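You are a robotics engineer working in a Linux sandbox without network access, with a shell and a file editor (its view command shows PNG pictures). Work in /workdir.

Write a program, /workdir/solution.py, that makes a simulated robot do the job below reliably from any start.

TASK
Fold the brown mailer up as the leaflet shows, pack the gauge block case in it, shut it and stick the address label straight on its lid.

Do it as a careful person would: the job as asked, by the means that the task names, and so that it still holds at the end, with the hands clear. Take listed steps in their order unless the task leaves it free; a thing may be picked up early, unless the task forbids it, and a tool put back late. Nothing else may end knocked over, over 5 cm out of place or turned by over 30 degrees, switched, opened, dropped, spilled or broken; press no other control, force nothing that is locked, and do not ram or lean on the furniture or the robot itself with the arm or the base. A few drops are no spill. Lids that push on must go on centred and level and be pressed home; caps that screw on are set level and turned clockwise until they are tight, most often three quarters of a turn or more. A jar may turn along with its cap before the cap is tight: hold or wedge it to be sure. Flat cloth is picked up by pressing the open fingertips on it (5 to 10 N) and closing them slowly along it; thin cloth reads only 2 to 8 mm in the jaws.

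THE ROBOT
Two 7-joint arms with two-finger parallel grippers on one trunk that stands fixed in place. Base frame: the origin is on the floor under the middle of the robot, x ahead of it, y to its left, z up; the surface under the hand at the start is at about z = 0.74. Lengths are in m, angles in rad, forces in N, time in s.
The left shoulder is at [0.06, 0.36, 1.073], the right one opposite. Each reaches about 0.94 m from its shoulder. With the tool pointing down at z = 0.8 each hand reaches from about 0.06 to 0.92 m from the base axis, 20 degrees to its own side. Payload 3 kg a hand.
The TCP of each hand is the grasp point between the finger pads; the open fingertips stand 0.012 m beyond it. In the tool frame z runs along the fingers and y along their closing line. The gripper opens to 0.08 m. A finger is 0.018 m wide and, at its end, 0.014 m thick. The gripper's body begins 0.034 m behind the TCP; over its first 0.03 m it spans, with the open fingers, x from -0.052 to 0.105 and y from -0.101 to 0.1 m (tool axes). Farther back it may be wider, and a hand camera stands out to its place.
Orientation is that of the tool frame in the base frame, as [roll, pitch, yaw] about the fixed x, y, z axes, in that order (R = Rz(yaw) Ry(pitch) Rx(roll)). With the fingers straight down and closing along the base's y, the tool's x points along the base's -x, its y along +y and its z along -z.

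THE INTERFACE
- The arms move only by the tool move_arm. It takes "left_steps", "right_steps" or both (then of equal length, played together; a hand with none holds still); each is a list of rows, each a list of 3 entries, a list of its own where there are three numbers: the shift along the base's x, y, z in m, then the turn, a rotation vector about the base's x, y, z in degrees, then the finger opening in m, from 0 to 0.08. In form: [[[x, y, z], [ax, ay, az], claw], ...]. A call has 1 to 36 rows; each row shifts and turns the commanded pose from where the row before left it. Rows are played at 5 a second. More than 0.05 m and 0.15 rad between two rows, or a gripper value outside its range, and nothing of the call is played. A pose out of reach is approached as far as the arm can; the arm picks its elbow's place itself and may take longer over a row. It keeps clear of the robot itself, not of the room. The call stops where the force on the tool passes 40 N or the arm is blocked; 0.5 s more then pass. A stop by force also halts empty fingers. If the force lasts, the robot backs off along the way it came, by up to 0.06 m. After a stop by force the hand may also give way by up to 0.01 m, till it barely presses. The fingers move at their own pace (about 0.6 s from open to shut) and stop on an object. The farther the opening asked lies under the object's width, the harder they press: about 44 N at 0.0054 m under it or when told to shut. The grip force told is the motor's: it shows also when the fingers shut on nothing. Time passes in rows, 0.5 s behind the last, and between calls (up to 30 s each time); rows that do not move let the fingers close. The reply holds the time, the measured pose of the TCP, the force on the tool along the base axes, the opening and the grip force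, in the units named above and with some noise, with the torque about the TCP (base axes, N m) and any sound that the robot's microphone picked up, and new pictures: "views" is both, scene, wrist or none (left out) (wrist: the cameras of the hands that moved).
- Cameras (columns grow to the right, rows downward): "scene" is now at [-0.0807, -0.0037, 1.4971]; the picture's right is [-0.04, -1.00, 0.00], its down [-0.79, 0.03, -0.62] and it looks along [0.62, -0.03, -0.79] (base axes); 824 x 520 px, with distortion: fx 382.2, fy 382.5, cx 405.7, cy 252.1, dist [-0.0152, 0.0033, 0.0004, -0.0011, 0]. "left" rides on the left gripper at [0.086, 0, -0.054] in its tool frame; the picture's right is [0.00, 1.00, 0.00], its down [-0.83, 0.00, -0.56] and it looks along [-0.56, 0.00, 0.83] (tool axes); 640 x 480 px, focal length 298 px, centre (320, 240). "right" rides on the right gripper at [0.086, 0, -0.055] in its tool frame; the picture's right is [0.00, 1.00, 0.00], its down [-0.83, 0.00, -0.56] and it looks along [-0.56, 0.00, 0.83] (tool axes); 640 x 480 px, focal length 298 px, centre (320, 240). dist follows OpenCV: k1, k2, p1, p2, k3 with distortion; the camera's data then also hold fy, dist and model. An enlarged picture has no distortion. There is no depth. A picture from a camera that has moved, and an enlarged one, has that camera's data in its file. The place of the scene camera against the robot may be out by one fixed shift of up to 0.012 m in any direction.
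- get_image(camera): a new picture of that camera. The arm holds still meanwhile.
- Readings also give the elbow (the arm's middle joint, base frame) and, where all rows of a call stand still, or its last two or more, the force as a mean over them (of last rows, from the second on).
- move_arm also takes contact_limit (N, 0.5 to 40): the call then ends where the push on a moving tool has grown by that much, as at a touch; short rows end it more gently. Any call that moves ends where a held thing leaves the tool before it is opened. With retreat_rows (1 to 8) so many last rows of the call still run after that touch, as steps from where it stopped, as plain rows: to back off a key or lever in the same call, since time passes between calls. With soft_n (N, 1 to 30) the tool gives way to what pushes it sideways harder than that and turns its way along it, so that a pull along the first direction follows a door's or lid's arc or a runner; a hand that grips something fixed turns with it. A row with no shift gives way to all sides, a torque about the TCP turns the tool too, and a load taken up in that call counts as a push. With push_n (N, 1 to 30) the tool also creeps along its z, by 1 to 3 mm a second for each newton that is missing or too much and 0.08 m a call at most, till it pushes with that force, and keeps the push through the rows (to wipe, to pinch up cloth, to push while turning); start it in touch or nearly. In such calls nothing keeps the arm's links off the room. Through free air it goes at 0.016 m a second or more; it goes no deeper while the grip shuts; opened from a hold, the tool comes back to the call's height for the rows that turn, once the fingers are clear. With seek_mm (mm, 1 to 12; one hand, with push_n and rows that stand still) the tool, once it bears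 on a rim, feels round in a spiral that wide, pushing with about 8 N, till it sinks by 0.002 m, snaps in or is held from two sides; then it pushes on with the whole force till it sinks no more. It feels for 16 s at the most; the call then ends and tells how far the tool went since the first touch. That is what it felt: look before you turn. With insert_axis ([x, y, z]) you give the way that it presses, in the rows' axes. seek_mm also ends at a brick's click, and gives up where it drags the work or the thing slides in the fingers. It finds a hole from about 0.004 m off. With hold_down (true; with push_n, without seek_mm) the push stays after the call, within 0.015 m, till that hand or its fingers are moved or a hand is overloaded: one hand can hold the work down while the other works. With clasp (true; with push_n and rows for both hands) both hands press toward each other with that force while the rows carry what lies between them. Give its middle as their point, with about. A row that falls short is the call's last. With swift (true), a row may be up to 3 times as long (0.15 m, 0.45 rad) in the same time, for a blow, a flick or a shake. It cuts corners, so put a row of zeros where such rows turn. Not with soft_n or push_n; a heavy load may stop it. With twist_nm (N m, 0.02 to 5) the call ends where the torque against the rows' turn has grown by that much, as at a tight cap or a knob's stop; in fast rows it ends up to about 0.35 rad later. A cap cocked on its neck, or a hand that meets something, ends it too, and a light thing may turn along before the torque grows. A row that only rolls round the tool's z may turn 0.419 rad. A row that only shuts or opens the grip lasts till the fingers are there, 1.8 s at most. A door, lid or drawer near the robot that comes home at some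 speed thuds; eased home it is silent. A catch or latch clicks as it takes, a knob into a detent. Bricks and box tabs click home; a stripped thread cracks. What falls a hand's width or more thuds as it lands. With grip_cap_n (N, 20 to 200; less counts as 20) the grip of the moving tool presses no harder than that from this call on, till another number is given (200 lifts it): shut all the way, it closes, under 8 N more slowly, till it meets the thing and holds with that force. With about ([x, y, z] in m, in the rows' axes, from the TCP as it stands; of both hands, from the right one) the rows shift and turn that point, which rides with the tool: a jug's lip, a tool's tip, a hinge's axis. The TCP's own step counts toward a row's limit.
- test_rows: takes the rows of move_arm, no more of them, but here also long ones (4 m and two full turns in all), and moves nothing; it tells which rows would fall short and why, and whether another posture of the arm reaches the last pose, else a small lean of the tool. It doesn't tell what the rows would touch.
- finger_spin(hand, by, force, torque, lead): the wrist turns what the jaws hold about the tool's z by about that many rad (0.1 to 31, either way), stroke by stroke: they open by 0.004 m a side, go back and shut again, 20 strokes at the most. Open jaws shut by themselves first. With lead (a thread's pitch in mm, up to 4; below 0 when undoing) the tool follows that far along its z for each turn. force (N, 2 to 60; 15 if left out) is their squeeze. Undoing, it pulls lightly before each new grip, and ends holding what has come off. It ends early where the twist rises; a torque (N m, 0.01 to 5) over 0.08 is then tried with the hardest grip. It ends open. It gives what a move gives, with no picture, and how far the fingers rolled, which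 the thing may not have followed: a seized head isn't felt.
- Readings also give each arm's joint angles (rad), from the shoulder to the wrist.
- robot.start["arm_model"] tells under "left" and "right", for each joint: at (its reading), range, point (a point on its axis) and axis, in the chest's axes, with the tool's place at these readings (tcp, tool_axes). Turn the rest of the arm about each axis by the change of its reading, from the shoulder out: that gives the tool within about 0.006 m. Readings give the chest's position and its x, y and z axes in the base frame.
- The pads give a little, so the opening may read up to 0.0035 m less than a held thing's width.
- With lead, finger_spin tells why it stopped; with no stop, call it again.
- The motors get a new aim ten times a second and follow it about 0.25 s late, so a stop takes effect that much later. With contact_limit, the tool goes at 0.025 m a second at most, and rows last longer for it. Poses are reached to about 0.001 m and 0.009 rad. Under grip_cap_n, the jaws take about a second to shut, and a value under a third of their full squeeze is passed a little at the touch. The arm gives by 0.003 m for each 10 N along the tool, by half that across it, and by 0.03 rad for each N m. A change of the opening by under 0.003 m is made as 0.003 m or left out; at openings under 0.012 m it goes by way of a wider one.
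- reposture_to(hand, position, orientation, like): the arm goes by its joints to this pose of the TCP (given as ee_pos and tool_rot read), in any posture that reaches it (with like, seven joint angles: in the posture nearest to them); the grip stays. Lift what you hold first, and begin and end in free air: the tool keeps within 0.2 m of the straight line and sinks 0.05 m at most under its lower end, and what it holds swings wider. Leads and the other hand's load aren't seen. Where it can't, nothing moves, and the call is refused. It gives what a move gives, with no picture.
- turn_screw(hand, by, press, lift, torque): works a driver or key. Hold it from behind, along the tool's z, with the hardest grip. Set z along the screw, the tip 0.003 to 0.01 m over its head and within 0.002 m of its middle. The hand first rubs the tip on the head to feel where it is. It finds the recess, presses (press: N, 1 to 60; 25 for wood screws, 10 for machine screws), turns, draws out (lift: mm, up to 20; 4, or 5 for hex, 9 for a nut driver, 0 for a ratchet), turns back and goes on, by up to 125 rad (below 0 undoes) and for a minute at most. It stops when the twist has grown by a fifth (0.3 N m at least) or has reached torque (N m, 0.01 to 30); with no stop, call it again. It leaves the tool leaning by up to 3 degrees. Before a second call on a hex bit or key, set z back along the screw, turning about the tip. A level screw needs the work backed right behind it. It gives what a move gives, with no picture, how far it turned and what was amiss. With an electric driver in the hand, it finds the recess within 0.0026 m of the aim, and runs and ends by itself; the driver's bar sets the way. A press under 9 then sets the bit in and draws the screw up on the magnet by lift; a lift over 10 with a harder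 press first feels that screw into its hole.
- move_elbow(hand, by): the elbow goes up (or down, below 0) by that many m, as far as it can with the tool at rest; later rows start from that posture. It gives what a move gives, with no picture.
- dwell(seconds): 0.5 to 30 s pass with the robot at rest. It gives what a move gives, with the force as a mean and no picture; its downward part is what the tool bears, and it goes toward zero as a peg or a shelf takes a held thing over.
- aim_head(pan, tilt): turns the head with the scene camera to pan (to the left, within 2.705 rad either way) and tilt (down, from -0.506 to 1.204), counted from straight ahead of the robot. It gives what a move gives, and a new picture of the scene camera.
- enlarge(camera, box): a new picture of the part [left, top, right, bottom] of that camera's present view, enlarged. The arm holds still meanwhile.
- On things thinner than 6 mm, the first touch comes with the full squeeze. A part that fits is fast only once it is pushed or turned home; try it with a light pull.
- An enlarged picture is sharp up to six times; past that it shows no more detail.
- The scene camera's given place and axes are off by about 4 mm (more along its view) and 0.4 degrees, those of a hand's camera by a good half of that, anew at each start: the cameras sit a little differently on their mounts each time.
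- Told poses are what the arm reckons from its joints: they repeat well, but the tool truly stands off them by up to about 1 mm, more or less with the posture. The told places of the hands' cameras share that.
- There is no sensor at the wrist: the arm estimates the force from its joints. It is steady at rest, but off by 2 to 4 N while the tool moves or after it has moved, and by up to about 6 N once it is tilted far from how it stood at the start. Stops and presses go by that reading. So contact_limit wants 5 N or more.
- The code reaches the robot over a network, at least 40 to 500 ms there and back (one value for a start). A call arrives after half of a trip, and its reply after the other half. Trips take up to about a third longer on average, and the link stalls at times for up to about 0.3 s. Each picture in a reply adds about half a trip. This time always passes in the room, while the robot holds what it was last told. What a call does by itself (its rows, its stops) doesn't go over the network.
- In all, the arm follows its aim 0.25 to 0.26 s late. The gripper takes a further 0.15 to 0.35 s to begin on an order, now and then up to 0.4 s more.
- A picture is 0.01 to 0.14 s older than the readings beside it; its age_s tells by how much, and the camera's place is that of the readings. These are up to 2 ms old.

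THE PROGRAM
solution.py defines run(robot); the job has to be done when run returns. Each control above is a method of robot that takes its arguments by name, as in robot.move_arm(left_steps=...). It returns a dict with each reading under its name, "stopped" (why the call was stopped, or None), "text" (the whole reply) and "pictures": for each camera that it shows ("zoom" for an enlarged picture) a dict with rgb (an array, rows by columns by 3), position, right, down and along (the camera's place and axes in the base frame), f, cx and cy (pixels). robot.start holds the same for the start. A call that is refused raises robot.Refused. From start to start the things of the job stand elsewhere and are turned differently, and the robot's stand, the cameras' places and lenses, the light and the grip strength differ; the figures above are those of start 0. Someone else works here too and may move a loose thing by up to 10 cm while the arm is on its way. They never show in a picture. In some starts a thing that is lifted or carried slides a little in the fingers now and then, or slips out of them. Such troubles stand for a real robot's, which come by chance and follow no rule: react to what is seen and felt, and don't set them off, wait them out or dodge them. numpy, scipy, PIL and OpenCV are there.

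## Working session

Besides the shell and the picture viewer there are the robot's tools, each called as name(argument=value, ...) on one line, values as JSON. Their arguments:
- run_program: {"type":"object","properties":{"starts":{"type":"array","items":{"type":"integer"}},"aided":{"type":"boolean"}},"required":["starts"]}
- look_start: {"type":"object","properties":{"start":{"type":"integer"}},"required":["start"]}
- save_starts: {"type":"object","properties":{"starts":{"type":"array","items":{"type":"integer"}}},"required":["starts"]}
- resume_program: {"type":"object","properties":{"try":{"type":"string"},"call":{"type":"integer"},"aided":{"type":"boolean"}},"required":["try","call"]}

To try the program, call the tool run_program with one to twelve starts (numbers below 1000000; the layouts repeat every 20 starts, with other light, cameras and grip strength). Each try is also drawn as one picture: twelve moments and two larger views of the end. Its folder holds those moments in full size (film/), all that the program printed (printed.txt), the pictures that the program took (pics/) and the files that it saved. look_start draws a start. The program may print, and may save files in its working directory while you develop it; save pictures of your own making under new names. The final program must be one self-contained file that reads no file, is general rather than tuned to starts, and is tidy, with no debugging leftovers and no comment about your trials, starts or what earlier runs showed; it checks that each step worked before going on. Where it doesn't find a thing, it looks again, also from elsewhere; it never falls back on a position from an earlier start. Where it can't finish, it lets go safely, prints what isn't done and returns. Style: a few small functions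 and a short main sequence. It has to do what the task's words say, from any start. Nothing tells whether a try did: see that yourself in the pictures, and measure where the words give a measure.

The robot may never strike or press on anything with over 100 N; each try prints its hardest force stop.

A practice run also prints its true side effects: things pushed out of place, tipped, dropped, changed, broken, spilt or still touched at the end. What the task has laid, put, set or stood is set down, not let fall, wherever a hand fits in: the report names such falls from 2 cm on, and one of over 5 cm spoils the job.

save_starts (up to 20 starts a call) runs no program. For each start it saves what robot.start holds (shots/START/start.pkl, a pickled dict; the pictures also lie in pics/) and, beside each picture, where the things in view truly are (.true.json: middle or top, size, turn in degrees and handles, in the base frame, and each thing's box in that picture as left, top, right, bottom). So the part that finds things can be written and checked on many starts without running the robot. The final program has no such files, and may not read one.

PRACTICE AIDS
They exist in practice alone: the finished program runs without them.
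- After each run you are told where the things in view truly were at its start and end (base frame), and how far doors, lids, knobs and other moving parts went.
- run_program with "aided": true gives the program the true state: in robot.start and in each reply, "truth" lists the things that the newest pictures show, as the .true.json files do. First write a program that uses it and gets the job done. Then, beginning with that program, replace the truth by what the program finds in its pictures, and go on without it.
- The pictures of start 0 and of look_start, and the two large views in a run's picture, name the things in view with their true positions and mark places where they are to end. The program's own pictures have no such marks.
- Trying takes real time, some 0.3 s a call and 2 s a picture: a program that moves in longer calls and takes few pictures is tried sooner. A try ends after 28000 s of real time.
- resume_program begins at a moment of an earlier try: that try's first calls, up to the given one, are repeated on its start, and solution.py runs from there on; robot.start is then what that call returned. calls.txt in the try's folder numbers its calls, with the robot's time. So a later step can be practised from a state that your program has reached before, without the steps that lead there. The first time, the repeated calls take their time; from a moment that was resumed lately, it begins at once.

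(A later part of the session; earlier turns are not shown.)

```bash
cd /workdir; cat src/60_pack.py
```

```text
# ---------------------------------------------------------------- packing and labelling

CASE_GRIP, CARRYING_HEIGHT = tip_at((35, 0, 1), tool(0, 0, 20.5)), 128
LABEL_SPOT = np.array([19, -4, 0])
SLANTED = Rotation.from_euler("xyz", (34.6, -18.3, -11.5), degrees=True)


def carrying(middle, R=Rotation.identity(), opening=0):
    """The hand with the gripped case's middle at this point."""
    return Pose(np.array(middle) + R.apply(CASE_GRIP.p), R * CASE_GRIP.R, opening)


INTO_TRAY = [carrying(spot, SLANTED) for spot in ((0, -62, 125), (0, -10, 105), (-1, 3, 60), (-2, 4, 44))]


def case_grip(job, case):
    """The right hand's best way from gripping the case by one end to the front of the tray, and its merit.

    The way leads round the lid; only if that is hard does it lead over it.
    """
    (x, y, _), best = job.box.local(case.origin), (None, -np.inf)
    for corners, height in (([(np.clip(x, -220, 220), min(y, front), 0) for front in (-110, -160)], CARRYING_HEIGHT), ([(0, -105, 0)], 240)):
        options = []
        for half_turn, corner in product((0, 180), corners):
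            yaws = np.interp([0, 0.8, 1], [0, 1], (np.array([case.yaw + half_turn, job.box.yaw]) + 290) % 360 - 290)
            first, corner, last = np.c_[[case.origin[:2], *job.box.point([corner, (0, -130, 0)])[:, :2]], yaws]
            way = [Frame(*place).pose(carrying((0, 0, height))) for place in np.linspace(first, corner, 5)]
            way += [Frame(*place).pose(carrying((0, 0, z)))
                    for *place, z in np.linspace([*corner, height], [*last, CARRYING_HEIGHT], 4)[1:]]
            options.append((job.hands[RIGHT], [Frame(*first).pose(carrying((0, 0, 12), opening=80)), *way]))
        best = max(best, handiest(options, round_case(job))[1:], key=lambda pick: pick[1])
        if best[1] > 0.45:
            break
    return best


def round_case(job):
    return job.room.clearance(job.loose()[1:] + list(map(job.box.point, job.mailer().slabs)))


def case_drags(job, clearance):
    """Straight ways across the table, shortest first, that end where the hand fits round the case."""
    shifts = grid(sweep(-280, 280, 35), sweep(-280, 280, 35), sweep(-60, 60, 30))
    shifts = shifts[np.argsort(np.linalg.norm(shifts, axis=1))][1:]
    ways = job.case.place + sweep(0, 1, 0.125)[:, None] * shifts[:, None]
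    gaps, hand = clearance(underside([CASE]), ways), underside(hand_parts([carrying((0, 0, 12), opening=80)]))
    passable = (gaps >= np.minimum(gaps[:, :1], 15) - 2).all(1) & (job.room.footing(ways[:, -1]) > 70)
    return ways[passable & (np.maximum(*[clearance(hand, ways[:, -1] + [0, 0, yaw]) for yaw in (0, 180)]) > 14)]


def free_case(job, wanted):
    """Drags the case by its top to where gripping it has at least this merit; tells whether there is such a place."""
    clearance, hand, best = round_case(job), job.hands[RIGHT], None
    for way in thinned(case_drags(job, clearance), 70):
        _, merit = case_grip(job, Frame(*way[-1]))
        if merit > wanted:
            _, path, ease = handiest([(hand, [Frame(*place).pose(tip_at((0, 0, 24), tool(camera), opening)) for place in way])
                                      for camera, opening in ((90, 80), (270, 80), (0, 24), (180, 24))], clearance)
            if ease + 0.15 > wanted:
                wanted, best = min(merit, ease + 0.15) + 0.05, path
        if wanted > 0.7:
            break
    if best:
        hand.prepare(Frame(), best)
        hand.descend(best[0].backed(60))
        job.recognise(GAUGE_CASE, job.case, hand)
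        hand.press(best[0], 11)
        hand.go(*[pose.moved(z=hand.here.p[2] - pose.p[2]) for pose in best[1:]], step=5)
        hand.rise()
    return bool(best)


def grip_slide(view, hand):
    """How far the case has slid along itself in the fingers, beyond the error of measuring; it is then hidden in the view."""
    pose, ends = hand.measured(), block(51, 23, -67.5, 67.5)[..., [2, 0, 1]] + [0, 0, 12]

    def predict(slide):
        corners = turn("y", slide[2]).apply(np.r_[CASE, ends].reshape(-1, 3) - [35, 0, 12]) + [35 + slide[0], slide[3], slide[1]]
        return [list(view.project(pose.p + (pose.R * CASE_GRIP.R.inv()).apply(corners - CASE_GRIP.p)).reshape(2, 4, 2, 2))]

    slide, share = match([view], predict, np.zeros(4), [6, 3, 5, 1], (30, 14, 6), lambda view: view.light - 1.5 * view.warm)
    if share < 0.35 or np.abs(slide / [14, 8, 9, 5]).max() > 1:
        raise Trouble("the case has slid in the fingers")
    view.hidden = np.maximum(view.hidden, cv2.dilate(view.cover(predict(slide)[0]), np.ones((15, 15))))
    return slide[0] - np.clip(slide[0], -5, 1)


def case_on_edge(job):
    """Finds a case that may have fallen; if it stands on its edge, gives its frame, with its plate facing -y."""
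    hand = job.hands[RIGHT]
    job.stand_back()
    rough, _ = search([job.view("scene")], CASE_ON_EDGE.marks, ANYWHERE, np.arange(0, 180, 10))
    zoom = job.zoom(Frame(*rough).origin, 170)
    hand.prepare(Frame(*rough), [Pose(np.array([0, 40, HOVER]), tool(90), 80)])
    view, places = job.view(hand.name), rough[:2] + grid(*[sweep(-72, 72, 6)] * 2)
    lying, standing = (seek(thing, [view, zoom], places) for thing in (GAUGE_CASE, CASE_ON_EDGE))
    job.case = max(lying, standing, key=lambda fit: fit[1] * fit[2])[0]
    if np.linalg.norm(job.case.origin - job.box.origin) < 75:
        raise Trouble("the case lies askew in the mailer")
    if job.case is standing[0]:
        near = np.sign(job.case.local(view.eye)[1])
        middle, ends = (sample(view.light, view.project(job.case.point(grid(xs, [12 * near], [20, 26, 32])))).mean()
                        for xs in (sweep(-26, 26, 4), (-54, 54)))
        plate_side = near if middle > ends + 0.3 else -near
        return Frame(*job.case.place + [0, 0, 180 * (plate_side > 0)])


def tip_over(job, case):
    """Takes the standing case by its top and leans it over until it lies down with its plate up."""
    grips = [tip_at((x, 0, 34), tool(camera), 56) for x, camera in product((0, -35, 35), (0, 180))]
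    hand, path, _ = handiest([(job.hands[RIGHT], [case.pose(rocked(grip, a, (0, 12, 0))) for a in sweep(0, 33, 3)])
                              for grip in grips], round_case(job))
    hand.prepare(Frame(), path)
    hand.reach(path[0])
    hand.jaws(0, 3)
    hand.go(*[pose.moved(z=1).opened(0) for pose in path])
    hand.jaws(56, 4, yielding=True)
    hand.go(hand.here.backed(60), step=5)


def take_case(job):
    """Gets the right hand round the case; gives the way from there to the front of the tray."""
    hand = job.hands[RIGHT]
    for drags in range(4):
        job.case = job.locate(GAUGE_CASE)
        path, merit = case_grip(job, job.case)
        if merit > 0.55 or drags == 3 or not free_case(job, max(merit + 0.12, 0.25)):
            break
    if merit < 0.2:
        raise Trouble("there is no room to grip the case")
    hand.prepare(Frame(), path + [job.box.pose(pose) for pose in INTO_TRAY])
    hand.descend(path[0].backed(60))
    job.recognise(GAUGE_CASE, job.case, hand)
    hand.reach(path[0])
    return path


def pack_case(job):
    """Lowers the case slantwise, so that the hand fits in beside the lid, and lets go once it is on the floor."""
    right, standing = job.hands[RIGHT], job.lifted and case_on_edge(job)
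    make_room(job, [(right, [carrying((0, -130, CARRYING_HEIGHT)), *INTO_TRAY]), *closing_paths(job)],
              [job.case.point(block(330, 220, 0, 200)), *round_feeder(job)])
    if standing:
        tip_over(job, standing)
    path = take_case(job)
    right.jaws(0, 3)
    if not 45 < right.measured().opening < 56:
        raise Trouble("the case is not between the fingers")
    job.lifted = True
    try:
        right.go(path[1], step=15)
        grip_slide(job.view(right.name), right)
        right.go(*path[2:], job.box.pose(INTO_TRAY[0]), step=20)
        view = job.view(right.name)
        along = grip_slide(view, right)
        job.confirm(view)
        inward = [job.box.pose(pose.moved(x=-along)) for pose in INTO_TRAY]
        right.go(*inward[:2], step=20)
        right.go(inward[2], step=5)
        right.go(inward[3], step=2)
    except Trouble:
        put_back(job, path)
        raise
    right.jaws(58, 4)
    right.go(inward[1].opened(58), job.box.pose(carrying((0, -100, 160), SLANTED, 58)), step=10)


def put_back(job, path):
    """Sets the case down where it came from, if the right hand still has it."""
    hand = job.hands[RIGHT]
    if 45 < hand.measured().opening < 56:
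        way = [*map(job.box.pose, INTO_TRAY[1::-1]), *path[:0:-1]]
        nearest = np.argmin([np.linalg.norm(pose.p - hand.aim.p) for pose in way])
        hand.go(*[pose.moved(z=25) for pose in way[nearest:]], step=20)
        hand.go(path[0].opened(0).moved(z=30), step=10)
        hand.go(path[0].opened(0).moved(z=1), step=3, contact_limit=15)


def case_in_tray(job):
    """Where the case lies on the mailer's floor; None if it is not there."""
    with suppress(Trouble):
        case = find_near(PACKED_CASE, [job.zoom(job.box.point([0, 0, 30]), 120)], job.box.place)
        if np.all(np.abs(job.box.local(case.point(CASE))[..., :2]) < [88, 60]):
            return Frame(*job.box.local(case.origin)[:2])


def off_centre(case):
    """How far to the right the case lies where the lid's wings come down."""
    return case.point([0, -26, 0])[0]


def case_centred(job):
    case = case_in_tray(job)
    return case and abs(off_centre(case)) < 5.5


def centre_case(job):
    """Makes way for the lid's wings: one finger draws the case toward the other, which is outside a side wall."""
    case, hand = case_in_tray(job), job.hands[RIGHT]
    if not case or abs(off_centre(case)) < 4.5:
        return
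    y, side = case.origin[1], -np.sign(off_centre(case))

    def astride(wall, opening):
        return holding(side * (wall - opening / 2), y - 4, tool(270, 270, 33), opening, CARD + 24)

    job.prepare({hand: [astride(93, 80).backed(90), astride(93, 80)]})
    hand.reach(astride(93, 80).backed(8))
    hand.go(astride(89.5, 80).moved(z=4), step=1)
    hand.press(astride(89.5, 80), 15)
    for opening in sweep(80, 80 - 0.8 * abs(off_centre(case)), 4)[1:]:
        hand.go(*[hand.here.moved(x=side * (hand.aim.opening - opening) / 2).opened(opening)] * 3)
    hand.go(hand.here.moved(z=8), step=2)
    hand.jaws(80)
    hand.go(hand.here.backed(90), step=15)


def on_label(y, z, pitch, camera_side, opening=0, edge=0):
    """The fingertips (or a spot edge mm above them) over the label's middle line, pointing along it and down by pitch."""
    return tip_at((0, y, z), tool(mirror(camera_side, 0), 270, 90 - pitch), opening, (0, -camera_side * edge))


def round_feeder(job):
    """The room that a hand needs at the label."""
    parts = hand_parts([job.label.pose(on_label(y, 75, 46, LEFT)) for y in (-60, -28)])
    return [part for part in parts if part[:, 2].min() < 65]


def taking(side, pitch):
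    """From high above to the label's free end, and up again with it."""
    way = ((-58, 115, 30), (-58, 83, 30), (-28, 75, 30), (-28, 90, 0), (-34, 135, 0))
    return [on_label(20, 252, 46, side, 30), *[on_label(y, z, pitch, side, w) for y, z, w in way], on_label(20, 252, 46, side)]


def laying(side):
    """The ways to roll the label onto the lid, to bring the upper finger down on it, and to peel the lower one off."""
    lower = ((-11, 135), (-11, 106), (-11, 99), (-18, 84), (-22, 73), (-23, 66))
    return ([on_label(y, z, 48, side) for y, z in lower],
            [on_label(-23 - 0.25 * w, 66 + 0.07 * w, 48 + 1.3 * w, side, w, -w / 2) for w in sweep(4, 44, 2.5)],
            [on_label(22, LID_TOP - 5.5, 105, side, w, w / 2 + FINGER_THICKNESS) for w in sweep(44, 80, 4)])


def label_spot(job):
    return Frame(*job.box.point(LABEL_SPOT)[:2], job.box.yaw)


def label_grip(job):
    """The handiest hand for taking and laying the label, the side of its camera and its pitch at the feeder."""
    clearance, picks = job.room.clearance([]), []
    for hand, side, pitch in product(job.hands.values(), HANDS, (46, 54)):
        merit = min(handiness(hand, list(map(frame.pose, path)), clearance)
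                    for frame, path in ((job.label, taking(side, pitch)), (label_spot(job), sum(laying(side), []))))
        picks.append((min(merit, 0.7) - pitch / 80, hand, side, pitch))
    return max(picks, key=lambda pick: pick[0])[1:]


def take_label(job, hand, take):
    """Pinches the label's free end and peels the rest off the feeder."""
    hand.prepare(job.label, take)
    hand.go(take[1])
    job.recognise(WAITING_LABEL, job.label, hand)
    hand.go(take[2], step=15)
    hand.go(take[3], step=5)
    hand.jaws(12, 3)
    hand.jaws(0, 3)
    hand.laden = True
    hand.go(*take[4:6], step=4)
    hand.go(take[6], step=20)


def lay_label(job, hand, side):
    """Lays the label's far end on the lid and lowers the rest; one finger then holds it down while the other peels off."""
    other, (lower, spread, peel) = job.hands[-hand.side], laying(side)
    other.park()
    hand.prepare(label_spot(job), [*lower, peel[-1]])
    job.watch(other)
    hand.go(lower[0], step=15)
    job.confirm(job.view(other.name))
    hand.go(lower[1], step=15)
    hand.go(*lower[2:], step=3)
    hand.laden = False
    hand.go(*spread, spread[-1], yielding=True)
    hand.go(peel[0], step=1.5, yielding=True)
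    hand.go(*peel, peel[-1], peel[-1].moved(y=-2, z=12), yielding=True)


def stick_label(job):
    if not any(hand.laden for hand in job.hands.values()):
        job.label = job.locate(WAITING_LABEL, job.label.place[:2] + grid(*[sweep(-132, 132, 12)] * 2))
        hand, side, pitch = label_grip(job)
        take_label(job, hand, taking(side, pitch))
        job.lay_label = partial(lay_label, job, hand, side)
    job.lay_label()


def label_on_lid(job):
    """Where the label lies on the lid; None if it is not there."""
    with suppress(Trouble):
        return find_near(STUCK_LABEL, [job.zoom(job.box.point([0, 0, LID_TOP]), 110)], label_spot(job).place)


def throws_shadow(job, label):
    """Whether a dark line runs along the label's near end, as it does when that end stands off the lid."""
    view = job.zoom(label.point(LID_TOP * UP), 110)

    def light(xs, ys):
        return np.median(sample(view.light, view.project(label.point(grid(xs, ys, [LID_TOP])))))

    return min(light(sweep(-26, 26, 1), [y]) for y in sweep(-43, -38, 0.5)) < light([-38, 38], sweep(-30, 30, 5)) - 0.5


def label_straight_and_flat(job):
    label = label_on_lid(job)
    if label and abs(label.yaw - job.box.yaw) < 6:
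        return np.all(np.abs(job.box.local(label.point(LABEL))[..., :2]) < [80, 56]) and not throws_shadow(job, label)


def press_label(job):
    """Presses the label on spot by spot with the fingertips' faces, and its near end with their front edge."""
    hand, middle = job.hands[RIGHT], job.box.local((label_on_lid(job) or label_spot(job)).origin)
    spots = np.maximum(middle[:2] + grid([-18, 0, 18], [13, -5, -23, -35]), [-65, -46])
    dabs = [tip_at((x, y, LID_TOP - 3.5 - 0.05 * (52.5 - y)), tool(0, 270, tilt), 0, (0, FINGER_THICKNESS))
            for (x, y), tilt in zip(spots, 3 * [3, 3, 3, 16])]
    job.prepare({hand: dabs})
    hand.descend(dabs[0].moved(z=16))
    hand.go(*[dab.moved(z=z) for dab in dabs for z in (15, 9, 4, 0, 0, 0, 0, 0, 15)], step=15)
```

```bash
cd /workdir; grep -n "def prepare" -A60 src/*.py | head -130; grep -n "def crack_back" -B2 -A60 src/50_steps.py
```

```text
src/20_arms.py:136:    def prepare(self, frame, path, out=0):
src/20_arms.py-137-        """Brings the hand high over the path's start (and out to its side), ready to follow the path."""
src/20_arms.py-138-        self.rise()
src/20_arms.py-139-        self.frame = frame
src/20_arms.py-140-        hover = path[0].raised(HOVER).moved(x=self.side * out)
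src/20_arms.py-141-        angles, _ = self.postures([frame.place], [hover, path[0].raised(HOVER), *path])
src/20_arms.py-142-        self.jaws(path[0].opening, 1)
src/20_arms.py-143-        goal = frame.pose(hover)
src/20_arms.py-144-        self.link.call("reposture_to", hand=self.name, position=(goal.p / 1000 + TABLE_TOP).tolist(),
src/20_arms.py-145-                       orientation=goal.R.as_euler("xyz").tolist(), like=angles[0].tolist())
src/20_arms.py-146-        self.aim = self.measured().opened(path[0].opening)
src/20_arms.py-147-
src/20_arms.py-148-    def park(self, x=400, y=None):
src/20_arms.py-149-        """Goes up and out to the hand's own side, the camera looking back inward."""
src/20_arms.py-150-        outward, spot = -90 * self.side, np.array([x, -480 * self.side if y is None else y, 300])
src/20_arms.py-151-        self.prepare(Frame(), [Pose(spot, tool(outward, outward, 20), 0 if self.laden else 80)])
src/20_arms.py-152-
src/20_arms.py-153-    def rise(self):
src/20_arms.py-154-        """Goes straight up; at the limits of its reach the hand gives way toward an easier place."""
src/20_arms.py-155-        easy = self.frame.local([480, -300 * self.side, HOVER])
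src/20_arms.py-156-        for share in (0, 0.15, 0.4):
src/20_arms.py-157-            if self.aim.p[2] < HOVER - 5:
src/20_arms.py-158-                with suppress(OutOfReach):
src/20_arms.py-159-                    top = self.here.raised(HOVER)
src/20_arms.py-160-                    self.go(top.moved(*share * (easy - top.p)), step=30)
src/20_arms.py-161-
src/20_arms.py-162-    def descend(self, pose):
src/20_arms.py-163-        self.go(pose.raised(self.here.p[2]), pose)
src/20_arms.py-164-
src/20_arms.py-165-    def reach(self, pose):
src/20_arms.py-166-        """Comes down and then in along the fingers."""
src/20_arms.py-167-        self.descend(pose.backed(60))
src/20_arms.py-168-        self.go(pose, step=15)
src/20_arms.py-169-
src/20_arms.py-170-    def press(self, pose, force, drag=(0, 0)):
src/20_arms.py-171-        """Holds down what the fingertips just touch in this pose, pulling it sideways with drag (N)."""
src/20_arms.py-172-        self.descend(pose.moved(z=4))
src/20_arms.py-173-        self.go(pose.moved(z=2), step=1)
src/20_arms.py-174-        free = self.force()
src/20_arms.py-175-        self.go(pose.moved(z=-3), step=1)
src/20_arms.py-176-        for _ in range(4):
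src/20_arms.py-177-            excess = self.force() - free - [-drag[0], -drag[1], force]
src/20_arms.py-178-            if abs(excess[2]) < 2:
src/20_arms.py-179-                return
src/20_arms.py-180-            self.go(self.here.moved(*np.clip(0.28 * excess, -4, 4)), step=1)
src/20_arms.py-181-        if excess[2] < -force / 2:
src/20_arms.py-182-            raise Trouble("there is nothing under the fingers")
src/20_arms.py-183-
src/20_arms.py-184-    def feel_table(self, pose):
src/20_arms.py-185-        """By how much the table lies above the fingertips in this pose; -2 beyond its edge."""
src/20_arms.py-186-        self.descend(pose.moved(z=5))
src/20_arms.py-187-        self.go(pose.moved(z=3), step=1)
src/20_arms.py-188-        free = self.force()
src/20_arms.py-189-        self.go(pose.moved(z=-3), step=0.7)
src/20_arms.py-190-        return self.measured().p[2] - pose.p[2] if (self.force() - free)[2] > 3 else -2
src/20_arms.py-191-
src/20_arms.py-192-    def pinch(self, pose, sink):
src/20_arms.py-193-        """Takes an upright piece of card and leans on it a little."""
src/20_arms.py-194-        self.reach(pose)
src/20_arms.py-195-        self.jaws(0)
src/20_arms.py-196-        if not 0.5 < self.measured().opening < 8:
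--
src/45_job.py:56:    def prepare(self, paths, out=0):
src/45_job.py-57-        make_room(self, list(paths.items()))
src/45_job.py-58-        self.take_up(paths, out)
src/45_job.py-59-
src/45_job.py-60-    def take_up(self, paths, out=0):
src/45_job.py-61-        """Brings these hands over the starts of their paths, and any other hand out of the way."""
src/45_job.py-62-        for hand in set(self.hands.values()) - set(paths):
src/45_job.py-63-            hand.park()
src/45_job.py-64-        for hand, path in paths.items():
src/45_job.py-65-            hand.prepare(self.box, path, out)
src/45_job.py-66-        hand, path = next(iter(paths.items()))
src/45_job.py-67-        self.approach(hand, path[0])
src/45_job.py-68-
src/45_job.py-69-    def approach(self, hand, pose):
src/45_job.py-70-        """Brings the hand near this pose and makes sure that the mailer still stands where it stood."""
src/45_job.py-71-        hand.descend(pose.raised(min(pose.p[2] + 40, HOVER)))
src/45_job.py-72-        self.confirm(self.view(hand.name))
src/45_job.py-73-
src/45_job.py-74-    def confirm(self, view):
src/45_job.py-75-        if outline_match(view, map(self.box.point, self.shape().values())) < 0.6:
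src/45_job.py-76-            self.doubt("mailer", self.box)
src/45_job.py-77-
src/45_job.py-78-    def recognise(self, thing, frame, hand):
src/45_job.py-79-        """Makes sure with this hand's camera that a small thing still stands where it was found."""
src/45_job.py-80-        views = [self.view(hand.name)]
src/45_job.py-81-        place, share = match(views, partial(placed, views, thing.slabs), frame.place, [3, 3, 2], (10, 6, 3), thing.contrast)
src/45_job.py-82-        if share < 0.3 or np.abs((place - frame.place) / [7, 7, 4]).max() > 1:
src/45_job.py-83-            self.doubt(thing.name, frame)
src/45_job.py-84-
src/45_job.py-85-    def doubt(self, name, frame):
src/45_job.py-86-        """Takes a thing for moved, unless it was doubted at this very place before and found there again."""
src/45_job.py-87-        if np.abs(frame.origin - self.doubted.get(name, np.inf)).max() > 3:
src/45_job.py-88-            self.doubted[name] = frame.origin
src/45_job.py-89-            raise Trouble(f"the {name} seems to have been moved")
src/45_job.py-90-
src/45_job.py-91-    def view(self, camera):
src/45_job.py-92-        view = View(camera, self.link.call("get_image", camera=camera)["pictures"][camera], self.errors)
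src/45_job.py-93-        parts = [part for hand in self.hands.values() for part in hand_parts([hand.measured()])[:2 if hand.name == camera else 6]]
src/45_job.py-94-        if camera != "scene":
src/45_job.py-95-            ahead = [part for part in parts if ((part - view.eye) @ view.axes[2]).min() > 20]
src/45_job.py-96-            view.hidden = cv2.dilate(view.cover(map(view.project, ahead)), np.ones((15, 15)))
src/45_job.py-97-        return view
src/45_job.py-98-
src/45_job.py-99-    def zoom(self, centre, radius):
src/45_job.py-100-        """The scene camera's enlarged picture of a ball round this centre."""
src/45_job.py-101-        size = np.array(self.scene.light.shape[::-1])
src/45_job.py-102-        half = size / size[1] * min(self.scene.picture["f"] * radius / np.linalg.norm(centre - self.scene.eye), size[1] / 2)
src/45_job.py-103-        middle = np.clip(self.scene.project(centre), half, size - half)
src/45_job.py-104-        reply = self.link.call("enlarge", camera="scene", box=np.r_[middle - half, middle + half].astype(int).tolist())
src/45_job.py-105-        return View("scene", reply["pictures"]["zoom"], self.errors)
src/45_job.py-106-
src/45_job.py-107-    def stand_back(self):
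src/45_job.py-108-        for hand in self.hands.values():
src/45_job.py-109-            hand.rise()
src/45_job.py-110-        for hand in self.hands.values():
src/45_job.py-111-            hand.park()
src/45_job.py-112-
src/45_job.py-113-    def watch(self, hand):
src/45_job.py-114-        x, y, _ = self.box.point([0, 30, 0])
src/45_job.py-115-        hand.park(np.clip(x, 400, 700), -hand.side * np.clip(200 - hand.side * y, -60, 520))
src/45_job.py-116-
30-
31-
32:def crack_back(job):
33-    """Tips the floor up against the held back wall, so that wall and lid stay off the table."""
34-    holder, hand = job.hands[RIGHT], job.hands[LEFT]
35-    hold, grip = holding(62, 74, tool(90, 60, 14), 0), on_front(LEFT, job.folds["front"])
36-    first, tipped = rocked(grip, job.folds["floor"]), partial(rocked, grip.moved(z=-1).opened(0))
37-    job.prepare({hand: [first.backed(60), first, tipped(0), tipped(42)], holder: [hold]}, out=40)
38-    hand.pinch(first, 1)
39-    hand.go(tipped(0), step=4)
40-    holder.press(hold, 22)
41-    hand.go(*map(tipped, sweep(2, 42, 2)))
42-    job.link.wait(4)
43-    hand.go(*map(tipped, sweep(39, 24, 3)))
44-    holder.go(hold.moved(18, 26, 45), hold.moved(48, 96, 125), step=20)
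45-    hand.go(*map(tipped, sweep(21, 0, 3)))
46-    hand.let_go(1.5)
47-
48-
49-def crease_back(job, top=154):
50-    holder, hand = job.hands[LEFT], job.hands[RIGHT]
51-    lift = [under_lid(a) for a in sweep(job.folds["back"] - 6, 98, 3)]
52-    slide = [behind_back(100, r) for r in sweep(172, 38, 8)]
53-    push = [behind_back(a, 38) for a in sweep(103, top, 3)]
54-    job.prepare({holder: [on_flap(LEFT)], hand: [lift[0].moved(y=4), *lift, *slide, *push]})
55-    holder.press(on_flap(LEFT), 20)
56-    hand.descend(lift[0].moved(y=4))
57-    hand.go(*lift, *slide, *push)
58-    job.link.wait(SETTING_TIME)
59-    hand.go(*[behind_back(a, 38) for a in sweep(top - 4, 75, 5)])
60-    hand.go(hand.here._replace(p=np.array([-15, 120, 55])), hand.here._replace(p=np.array([0, 150, 230])), step=15)
61-
62-
63-def overbend(hand, pose_at, start, top, rest):
64-    """Folds a flap well past square, lets the crease set and eases off."""
65-    hand.reach(pose_at(start))
66-    hand.go(*map(pose_at, sweep(start, top, 6)[1:]))
67-    hand.link.wait(SETTING_TIME)
68-    hand.go(*map(pose_at, sweep(top - 8, rest, 8)))
69-
70-
71-def fold_ear(job, side, end):
72-    holder, hand, pose_at = job.hands[-side], job.hands[side], partial(at_ear, side, end)
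73-    start, top = -32 if end > 0 else -48, 154
74-    hold = on_flap(-side, 120 if job.folds[f"{holder.name} front ear"] > 60 else 160)
75-    job.prepare({holder: [hold], hand: [pose_at(start).backed(60), *map(pose_at, sweep(start, top, 6))]})
76-    holder.press(hold, 20)
77-    overbend(hand, pose_at, start, top, 80)
78-    hand.go(hand.here.moved(z=70), step=20)
79-
80-
81-def roll_side(job, side):
82-    """Curls the liner, raises the side wall round the ears, rolls the liner over them and seats its tabs."""
83-    holder, hand, at = job.hands[-side], job.hands[side], partial(at_side, side)
84-    wall, rim, liner = (job.folds[f"{hand.name} {part}"] for part in ("wall", "rim", "liner"))
85-    grip, curled = on_front(-side, job.folds["front"], x=55, z=42, lean=36), rim + liner > 70
86-    if curled:
87-        roll = [behind_side(side, a) for a in sweep(max(wall - 22, 15), 91, 4)]
88-        roll += [behind_side(side, 91, w) for w in sweep(80, 48, 8)] + [behind_side(side, 91, 48, a) for a in sweep(28, 0, 2)]
89-        first = roll[0].backed(60)
90-    else:
91-        roll = [at(*arc(88, np.interp(a, [54, 110], [83, 76]), a)) for a in sweep(58, 110, 4)]
92-        roll += [over_liner(side, a) for a in sweep(60, 115, 5)]
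```

```bash
cd /workdir; cat src/20_arms.py | sed -n 1,135p; cat src/70_main.py; tail -40 runs/117_start250/calls.txt | cut -c1-260
```

```text
# ---------------------------------------------------------------- moving

class Link:
    """The robot, its latest readings and its two hands."""

    def __init__(self, robot):
        self.robot, self.state, self.clicks = robot, robot.start, 0
        self.mover = None
        self.hands = {side: Hand(self, side) for side in HANDS}

    def call(self, control, **arguments):
        try:
            self.state = {**self.state, **getattr(self.robot, control)(**arguments)}
        except self.robot.Refused as refusal:
            raise OutOfReach(f"{control} was refused: {refusal}") from None
        self.clicks += sum(line.count("click") for line in self.state["text"].splitlines() if "heard" in line)
        return self.state

    def wait(self, seconds):
        self.call("dwell", seconds=seconds)

    def play(self, paths, step=40, yielding=False, **options):
        """Moves the hands together through their poses, by at most step mm a row.

        With yielding, card that gives way between the fingers does not end the move.
        """
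        plans = {hand: hand.plan(poses, step) for hand, poses in paths.items()}
        done, length, self.mover = 0, max(map(len, plans.values())), next(iter(plans))
        while done < length:
            rows = {f"{hand.name}_steps": [hand.row(plan[min(k, len(plan) - 1)]) for k in range(done, length)[:36]]
                    for hand, plan in plans.items()}
            try:
                reply = self.call("move_arm", **rows, **options)
                for line in reply["text"].splitlines():
                    if "out of reach" in line:
                        raise OutOfReach(line)
                if reply["stopped"]:
                    raise Trouble(reply["stopped"])
                done += 36
            except Trouble as trouble:
                plans = {hand: plans.get(hand, [hand.aim]) for hand in self.hands.values()}
                self.wait(0.5)
                for hand in plans:
                    hand.aim = hand.measured().opened(hand.aim.opening)
                if not (yielding and "left the tool" in str(trouble)):
                    raise
                done += max(int(re.search(r"row (\d+)", str(trouble))[1]) - 1, 1)


class Hand:
    """One arm. Its poses are given in the frame that it was last prepared for."""

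    def __init__(self, link, side):
        self.link, self.side, self.name = link, side, HANDS[side]
        self.model = link.robot.start["arm_model"][self.name]
        self.frame, self.aim, self.laden = Frame(), self.measured(), False

    def reading(self, name):
        return np.array(self.link.state[f"{self.name}_{name}"])

    def measured(self):
        return Pose(to_mm(self.reading("ee_pos")), Rotation.from_euler("xyz", self.reading("tool_rot")),
                    1000 * float(self.reading("gripper_width")))

    def force(self):
        return self.frame.R.inv().apply(self.reading("contact_force"))

    @property
    def here(self):
        return Pose(self.frame.local(self.aim.p), self.frame.R.inv() * self.aim.R)

    def plan(self, poses, step):
        """The way through these poses in the base frame, one pose a row."""
        plan = [self.aim]
        for pose in poses:
            opening = min(plan[-1].opening if pose.opening is None else pose.opening, 80)
            plan += between(plan[-1], self.frame.pose(pose.opened(opening)), step, 0.12)
        return plan[1:]

    def row(self, pose):
        last, self.aim = self.aim, pose
        return [((pose.p - last.p) / 1000).tolist(), (pose.R * last.R.inv()).as_rotvec(degrees=True).tolist(),
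                float(pose.opening) / 1000]

    def go(self, *poses, step=40, **options):
        self.link.play({self: poses}, step, **options)

    def jaws(self, opening, rows=2, **options):
        self.go(*[self.here.opened(opening)] * rows, **options)

    def chain(self, angles):
        """For each set of joint angles: TCP and elbow (m, base frame), tool axes and Jacobian."""
        matrix, shift = np.tile(np.eye(3), (len(angles), 1, 1)), np.tile(self.link.state["chest position"], (len(angles), 1))
        joints, axes = [], []
        for angle, point, axis in zip((angles - self.model["at"]).T, self.model["point"], self.model["axis"]):
            joints.append(matrix @ point + shift)
            axes.append(matrix @ axis)
            cross, angle = np.cross(np.eye(3), axis), angle[:, None, None]
            matrix = matrix @ (np.eye(3) + np.sin(angle) * cross + (1 - np.cos(angle)) * (cross @ cross))
            shift = joints[-1] - matrix @ point
        tcp, joints, axes = matrix @ self.model["tcp"] + shift, np.stack(joints, 1), np.stack(axes, 1)
        jacobian = np.concatenate([np.cross(axes, tcp[:, None] - joints), axes], 2).transpose(0, 2, 1)
        return tcp, joints[:, 3], matrix @ np.transpose(self.model["tool_axes"]), jacobian

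    def steer(self, angles, turns, origins, pose, damping=1e-5):
        """One step toward the pose in each frame, as the arm would take it, and how easy it is there (1 is ample)."""
        tcp, elbow, axes, jacobian = self.chain(angles)
        shift, wanted = (turns @ pose.p + origins) / 1000 + TABLE_TOP - tcp, turns @ pose.R.as_matrix()
        miss = np.c_[shift, np.cross(axes, wanted, axis=1).sum(2) / 2]
        inverse = np.linalg.inv(jacobian @ jacobian.transpose(0, 2, 1) + damping * np.eye(6))
        change = (jacobian.transpose(0, 2, 1) @ (inverse @ miss[..., None]))[..., 0]
        low, high = np.transpose(self.model["range"])
        ease = np.min([np.minimum(angles - low, high - angles).min(1) / 0.3, np.trace(inverse, axis1=1, axis2=2) ** -0.5 / 0.06,
                       (-self.side * elbow[:, 1] - 0.2) / 0.15, (elbow[:, 2] - 1.0) / 0.1, (2.95 - angles[:, 3]) / 0.3,
                       2 - np.linalg.norm(shift, axis=1) / 0.01 - np.linalg.norm(wanted - axes, axis=(1, 2)) / 0.08], axis=0)
        return angles + change / np.maximum(1, np.abs(change).max(1, keepdims=True) / 0.3), ease

    def postures(self, places, path, fineness=2):
        """For the path at each place: the joint angles from which it is followed most easily, and that ease."""
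        seeds = np.array([[-0.2 - 1.2 * out, 0.3 + 1.2 * out, 0.4 + 1.2 * out, 2.4, wrist, 1, spin]
                          for out in sweep(0, 1, 0.125) for spin in (-2.8, -1.5, 0, 1.4)
                          for wrist in (-1.5 * out, -2.6, 2.5)[:3 if len(places) == 1 else 1]])
        spots, angles = np.repeat(places, len(seeds), 0), np.tile(seeds, (len(places), 1))
        frames = Rotation.from_rotvec(np.outer(np.radians(spots[:, 2]), UP)).as_matrix(), spots * [1, 1, 0]
        for damping in [1e-3] * 15 + [1e-5] * 5:
            angles, ease = self.steer(angles, *frames, path[0], damping)
        first = angles
        for start, end in zip(path, path[1:]):
            for pose in between(start, end, 50 / fineness, 0.2 / fineness):
                angles, now = self.steer(self.steer(angles, *frames, pose)[0], *frames, pose)
                ease = np.minimum(ease, now)
        merit = np.minimum(ease, 1.2) - 0.01 * np.abs(first - self.reading("joint angles")).sum(1)
        best = merit.reshape(len(places), -1).argmax(1) + len(seeds) * np.arange(len(places))
        return first[best], ease[best]

# ---------------------------------------------------------------- the job

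Step = namedtuple("Step", "words action folds slack check", defaults=({}, 0, lambda job: True))
STEPS = [
    Step("raise the front wall", raise_front, {"front": 46}, 20),
    Step("crease the front wall", crease_front, {"front": 89, "left front ear": -22, "right front ear": -22}, 12),
    Step("raise the back wall", crack_back, {"floor": 0, "back": 19}, 6),
    Step("crease the back wall", crease_back, {"floor": 0, "back": 88, "left back ear": -15, "right back ear": -15}, 12),
    *[Step(f"fold the {HANDS[side]} {name} ear", partial(fold_ear, side=side, end=end), {f"{HANDS[side]} {name} ear": 89}, 15)
      for side in (RIGHT, LEFT) for name, end in (("back", 1), ("front", -1))],
    *[Step(f"roll the {name} wall", partial(roll_side, side=side), {f"{name} wall": 90, f"{name} rim": 88, f"{name} liner": 91}, 10,
           lambda job, side=side: job.clicked[side] >= 2) for side, name in HANDS.items()],
    *[Step(f"fold the {HANDS[side]} wing", partial(fold_wing, side=side), {f"{HANDS[side]} wing": 91}, 10) for side in (RIGHT, LEFT)],
    Step("pack the case", pack_case, check=case_in_tray),
    Step("centre the case", centre_case, check=case_centred),
    Step("fold the tuck flap", fold_tuck, {"lid": 0, "tuck": 63}, 12),
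    Step("shut the lid", shut_lid, {"lid": 90, "tuck": 84}, 12, lambda job: job.folds["lid"] > 84),
    Step("stick the label on", stick_label, check=label_on_lid),
    Step("press the label down", press_label, {"lid": 90}, 6, label_straight_and_flat),
]


def withdraw(job):
    """Lets go of the card and takes the hands away, the one that was at work first."""
    for hand in sorted(job.hands.values(), key=lambda hand: hand is not job.link.mover) * 2:
        with suppress(Trouble):
            if hand.aim.p[2] < HOVER - 5:
                hand.go(hand.here.moved(z=3), step=2, yielding=True)
                hand.jaws(0 if hand.laden else max(hand.aim.opening, 60), 3, yielding=True, grip_cap_n=200)
                hand.go(hand.here.backed(50), step=10, yielding=True)
            hand.park()


def went_through(job, words, action):
    """Whether the action ran to its end; if not, the hands are taken away."""
    try:
        action(job)
        return True
    except Trouble as trouble:
        print(f"Trying to {words}: {trouble}")
        if isinstance(trouble, OutOfReach):
            job.shunned.append(job.box.place)
        withdraw(job)
        return False


def attempt(job, step):
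    """Does a step and looks whether it worked; if not, does it again."""
    job.shunned.clear()
    for _ in range(5):
        went_through(job, step.words, step.action)
        if not any(went_through(job, "find the mailer", partial(Job.look, expected=step.folds)) for _ in range(2)):
            raise Trouble("the mailer is not to be seen")
        if all(job.folds[name] > angle - step.slack for name, angle in step.folds.items() if angle > 0) and step.check(job):
            return
    raise Trouble(f"every try to {step.words} failed")


def get_ready(job):
    for pan, tilt in ((0, 0.88), (0.12, 0.82), (-0.12, 0.82), (0, 0.94)):
        with suppress(Trouble):
            return job.survey(pan, tilt)
    raise Trouble("the mailer, the case and the label are not all to be seen")


def run(robot):
    job, remaining = Job(robot), list(STEPS)
    try:
        get_ready(job)
        while remaining:
            attempt(job, remaining[0])
            remaining.pop(0)
        print("The mailer is folded, packed, shut and labelled.")
    except Trouble as trouble:
        print(f"Stopping, because {trouble}. Not done: {', '.join(step.words for step in remaining)}.")
    withdraw(job)

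956 1907.2 s reposture_to
957 1908.3 s move_arm
958 1909.3 s reposture_to
959 1910.4 s move_arm
960 1911.5 s reposture_to
961 1912.6 s move_arm
962 1914.4 s reposture_to
963 1915.5 s move_arm
964 1918.2 s reposture_to
965 1918.5 s enlarge
966 1919.2 s get_image
967 1919.7 s get_image
968 1921.6 s enlarge
969 1922.9 s move_arm
970 1925.6 s reposture_to
971 1926.7 s move_arm
972 1928.2 s move_arm
973 1930.2 s reposture_to
974 1931.2 s move_arm
975 1932.3 s reposture_to
976 1933.4 s move_arm
977 1934.5 s reposture_to
978 1935.5 s move_arm
979 1936.6 s reposture_to
980 1937.7 s move_arm
981 1940.3 s reposture_to
982 1941.4 s move_arm
983 1943.9 s reposture_to
984 1944.2 s enlarge
985 1944.8 s get_image
986 1945.4 s get_image
987 1947.3 s enlarge
988 1948.6 s move_arm
989 1951.3 s reposture_to
990 1953.2 s move_arm
991 1955.8 s reposture_to
992 1956.8 s move_arm
993 1957.9 s reposture_to
994 1959.7 s move_arm
995 1960.8 s reposture_to
```

```bash
cd /workdir; ls runs/117_start253 runs/117_start253/pics | head -60; cat runs/117_start253/calls.txt | cut -c1-170 | sed -n 1,150p
```

```text
runs/117_start253:
calls.txt
film
film.png
pics
printed.txt
solution.py

runs/117_start253/pics:
000_left.json
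000_left.png
000_right.json
000_right.png
000_scene.json
000_scene.png
008_scene.json
008_scene.png
009_scene.json
009_scene.png
010_zoom.json
010_zoom.png
014_left.json
014_left.png
017_left.json
017_left.png
021_left.json
021_left.png
028_right.json
028_right.png
031_right.json
031_right.png
035_right.json
035_right.png
044_scene.json
044_scene.png
045_zoom.json
045_zoom.png
051_scene.json
051_scene.png
052_zoom.json
052_zoom.png
053_zoom.json
053_zoom.png
061_right.json
061_right.png
086_zoom.json
086_zoom.png
087_left.json
087_left.png
088_right.json
088_right.png
089_zoom.json
089_zoom.png
096_right.json
096_right.png
117_zoom.json
117_zoom.png
118_left.json
118_left.png
119_right.json
1 1.4 s move_arm
2 2.3 s move_arm
3 7.7 s reposture_to
4 8.6 s move_arm
5 13.9 s reposture_to
6 15.2 s aim_head
7 15.5 s get_image
8 17.8 s enlarge
9 18.9 s move_arm
10 23.6 s reposture_to
11 23.8 s get_image
12 24.9 s move_arm
13 28.2 s reposture_to
14 28.4 s get_image
15 29.5 s move_arm
16 32.2 s reposture_to
17 32.4 s get_image
18 33.5 s move_arm
19 37.1 s reposture_to
20 38.1 s move_arm
21 42.8 s reposture_to
22 43.0 s get_image
23 44.1 s move_arm
24 47.4 s reposture_to
25 47.6 s get_image
26 48.7 s move_arm
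27 51.4 s reposture_to
28 51.6 s get_image
29 52.6 s move_arm
30 56.7 s reposture_to
31 59.5 s move_arm
32 60.4 s reposture_to
33 61.3 s move_arm
34 62.2 s reposture_to
35 62.4 s get_image
36 63.4 s enlarge
37 64.5 s move_arm
38 65.5 s reposture_to
39 66.5 s move_arm
40 67.4 s reposture_to
41 67.6 s get_image
42 68.5 s enlarge
43 69.1 s enlarge
44 70.4 s move_arm
45 73.3 s reposture_to
46 75.2 s move_arm
47 78.4 s reposture_to
48 80.5 s move_arm
49 80.7 s get_image
50 82.0 s move_arm
51 83.1 s move_arm
52 84.8 s move_arm
53 86.5 s move_arm
54 87.8 s move_arm
55 88.7 s move_arm
56 91.0 s move_arm
57 92.1 s move_arm
58 94.7 s move_arm
59 98.4 s move_arm
60 103.7 s move_arm
61 106.6 s move_arm
62 108.8 s move_arm
63 111.4 s move_arm
64 112.9 s move_arm
65 115.0 s reposture_to
66 116.0 s move_arm
67 117.8 s reposture_to
68 118.0 s enlarge
69 118.3 s get_image
70 118.7 s get_image
71 121.7 s enlarge
72 122.9 s move_arm
73 124.6 s reposture_to
74 126.4 s move_arm
75 128.2 s reposture_to
76 130.5 s move_arm
77 130.7 s get_image
78 131.9 s move_arm
79 133.1 s move_arm
80 134.7 s move_arm
81 136.2 s move_arm
82 137.4 s move_arm
83 138.3 s move_arm
84 140.4 s move_arm
85 147.3 s move_arm
86 154.0 s dwell
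87 157.9 s move_arm
88 159.8 s move_arm
89 162.3 s move_arm
90 163.8 s move_arm
91 165.9 s reposture_to
92 166.8 s move_arm
93 168.6 s reposture_to
94 168.8 s enlarge
95 169.1 s get_image
96 169.5 s get_image
97 173.2 s enlarge
98 176.2 s move_arm
99 178.4 s reposture_to
100 179.9 s move_arm
101 182.1 s reposture_to
102 183.9 s move_arm
103 184.1 s get_image
104 185.3 s move_arm
105 186.9 s move_arm
106 188.4 s move_arm
107 189.3 s move_arm
108 192.0 s move_arm
109 193.3 s move_arm
110 194.2 s move_arm
111 195.7 s move_arm
112 197.2 s move_arm
113 199.2 s move_arm
114 200.7 s move_arm
115 202.8 s reposture_to
116 203.8 s move_arm
117 206.0 s reposture_to
118 206.2 s enlarge
119 206.6 s get_image
120 206.9 s get_image
121 209.5 s move_arm
122 210.8 s reposture_to
123 212.5 s move_arm
124 215.1 s reposture_to
125 216.8 s move_arm
126 216.9 s get_image
127 218.2 s move_arm
128 219.7 s move_arm
129 221.2 s move_arm
130 222.1 s move_arm
131 223.0 s move_arm
132 225.3 s move_arm
133 226.5 s move_arm
134 228.2 s move_arm
135 229.7 s move_arm
136 230.8 s move_arm
137 231.9 s move_arm
138 236.8 s move_arm
139 241.5 s dwell
140 243.4 s move_arm
141 246.1 s move_arm
142 248.5 s move_arm
143 249.4 s move_arm
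144 250.9 s move_arm
145 252.4 s move_arm
146 254.3 s move_arm
147 255.8 s move_arm
148 257.6 s move_arm
149 258.8 s reposture_to
150 260.3 s move_arm
```

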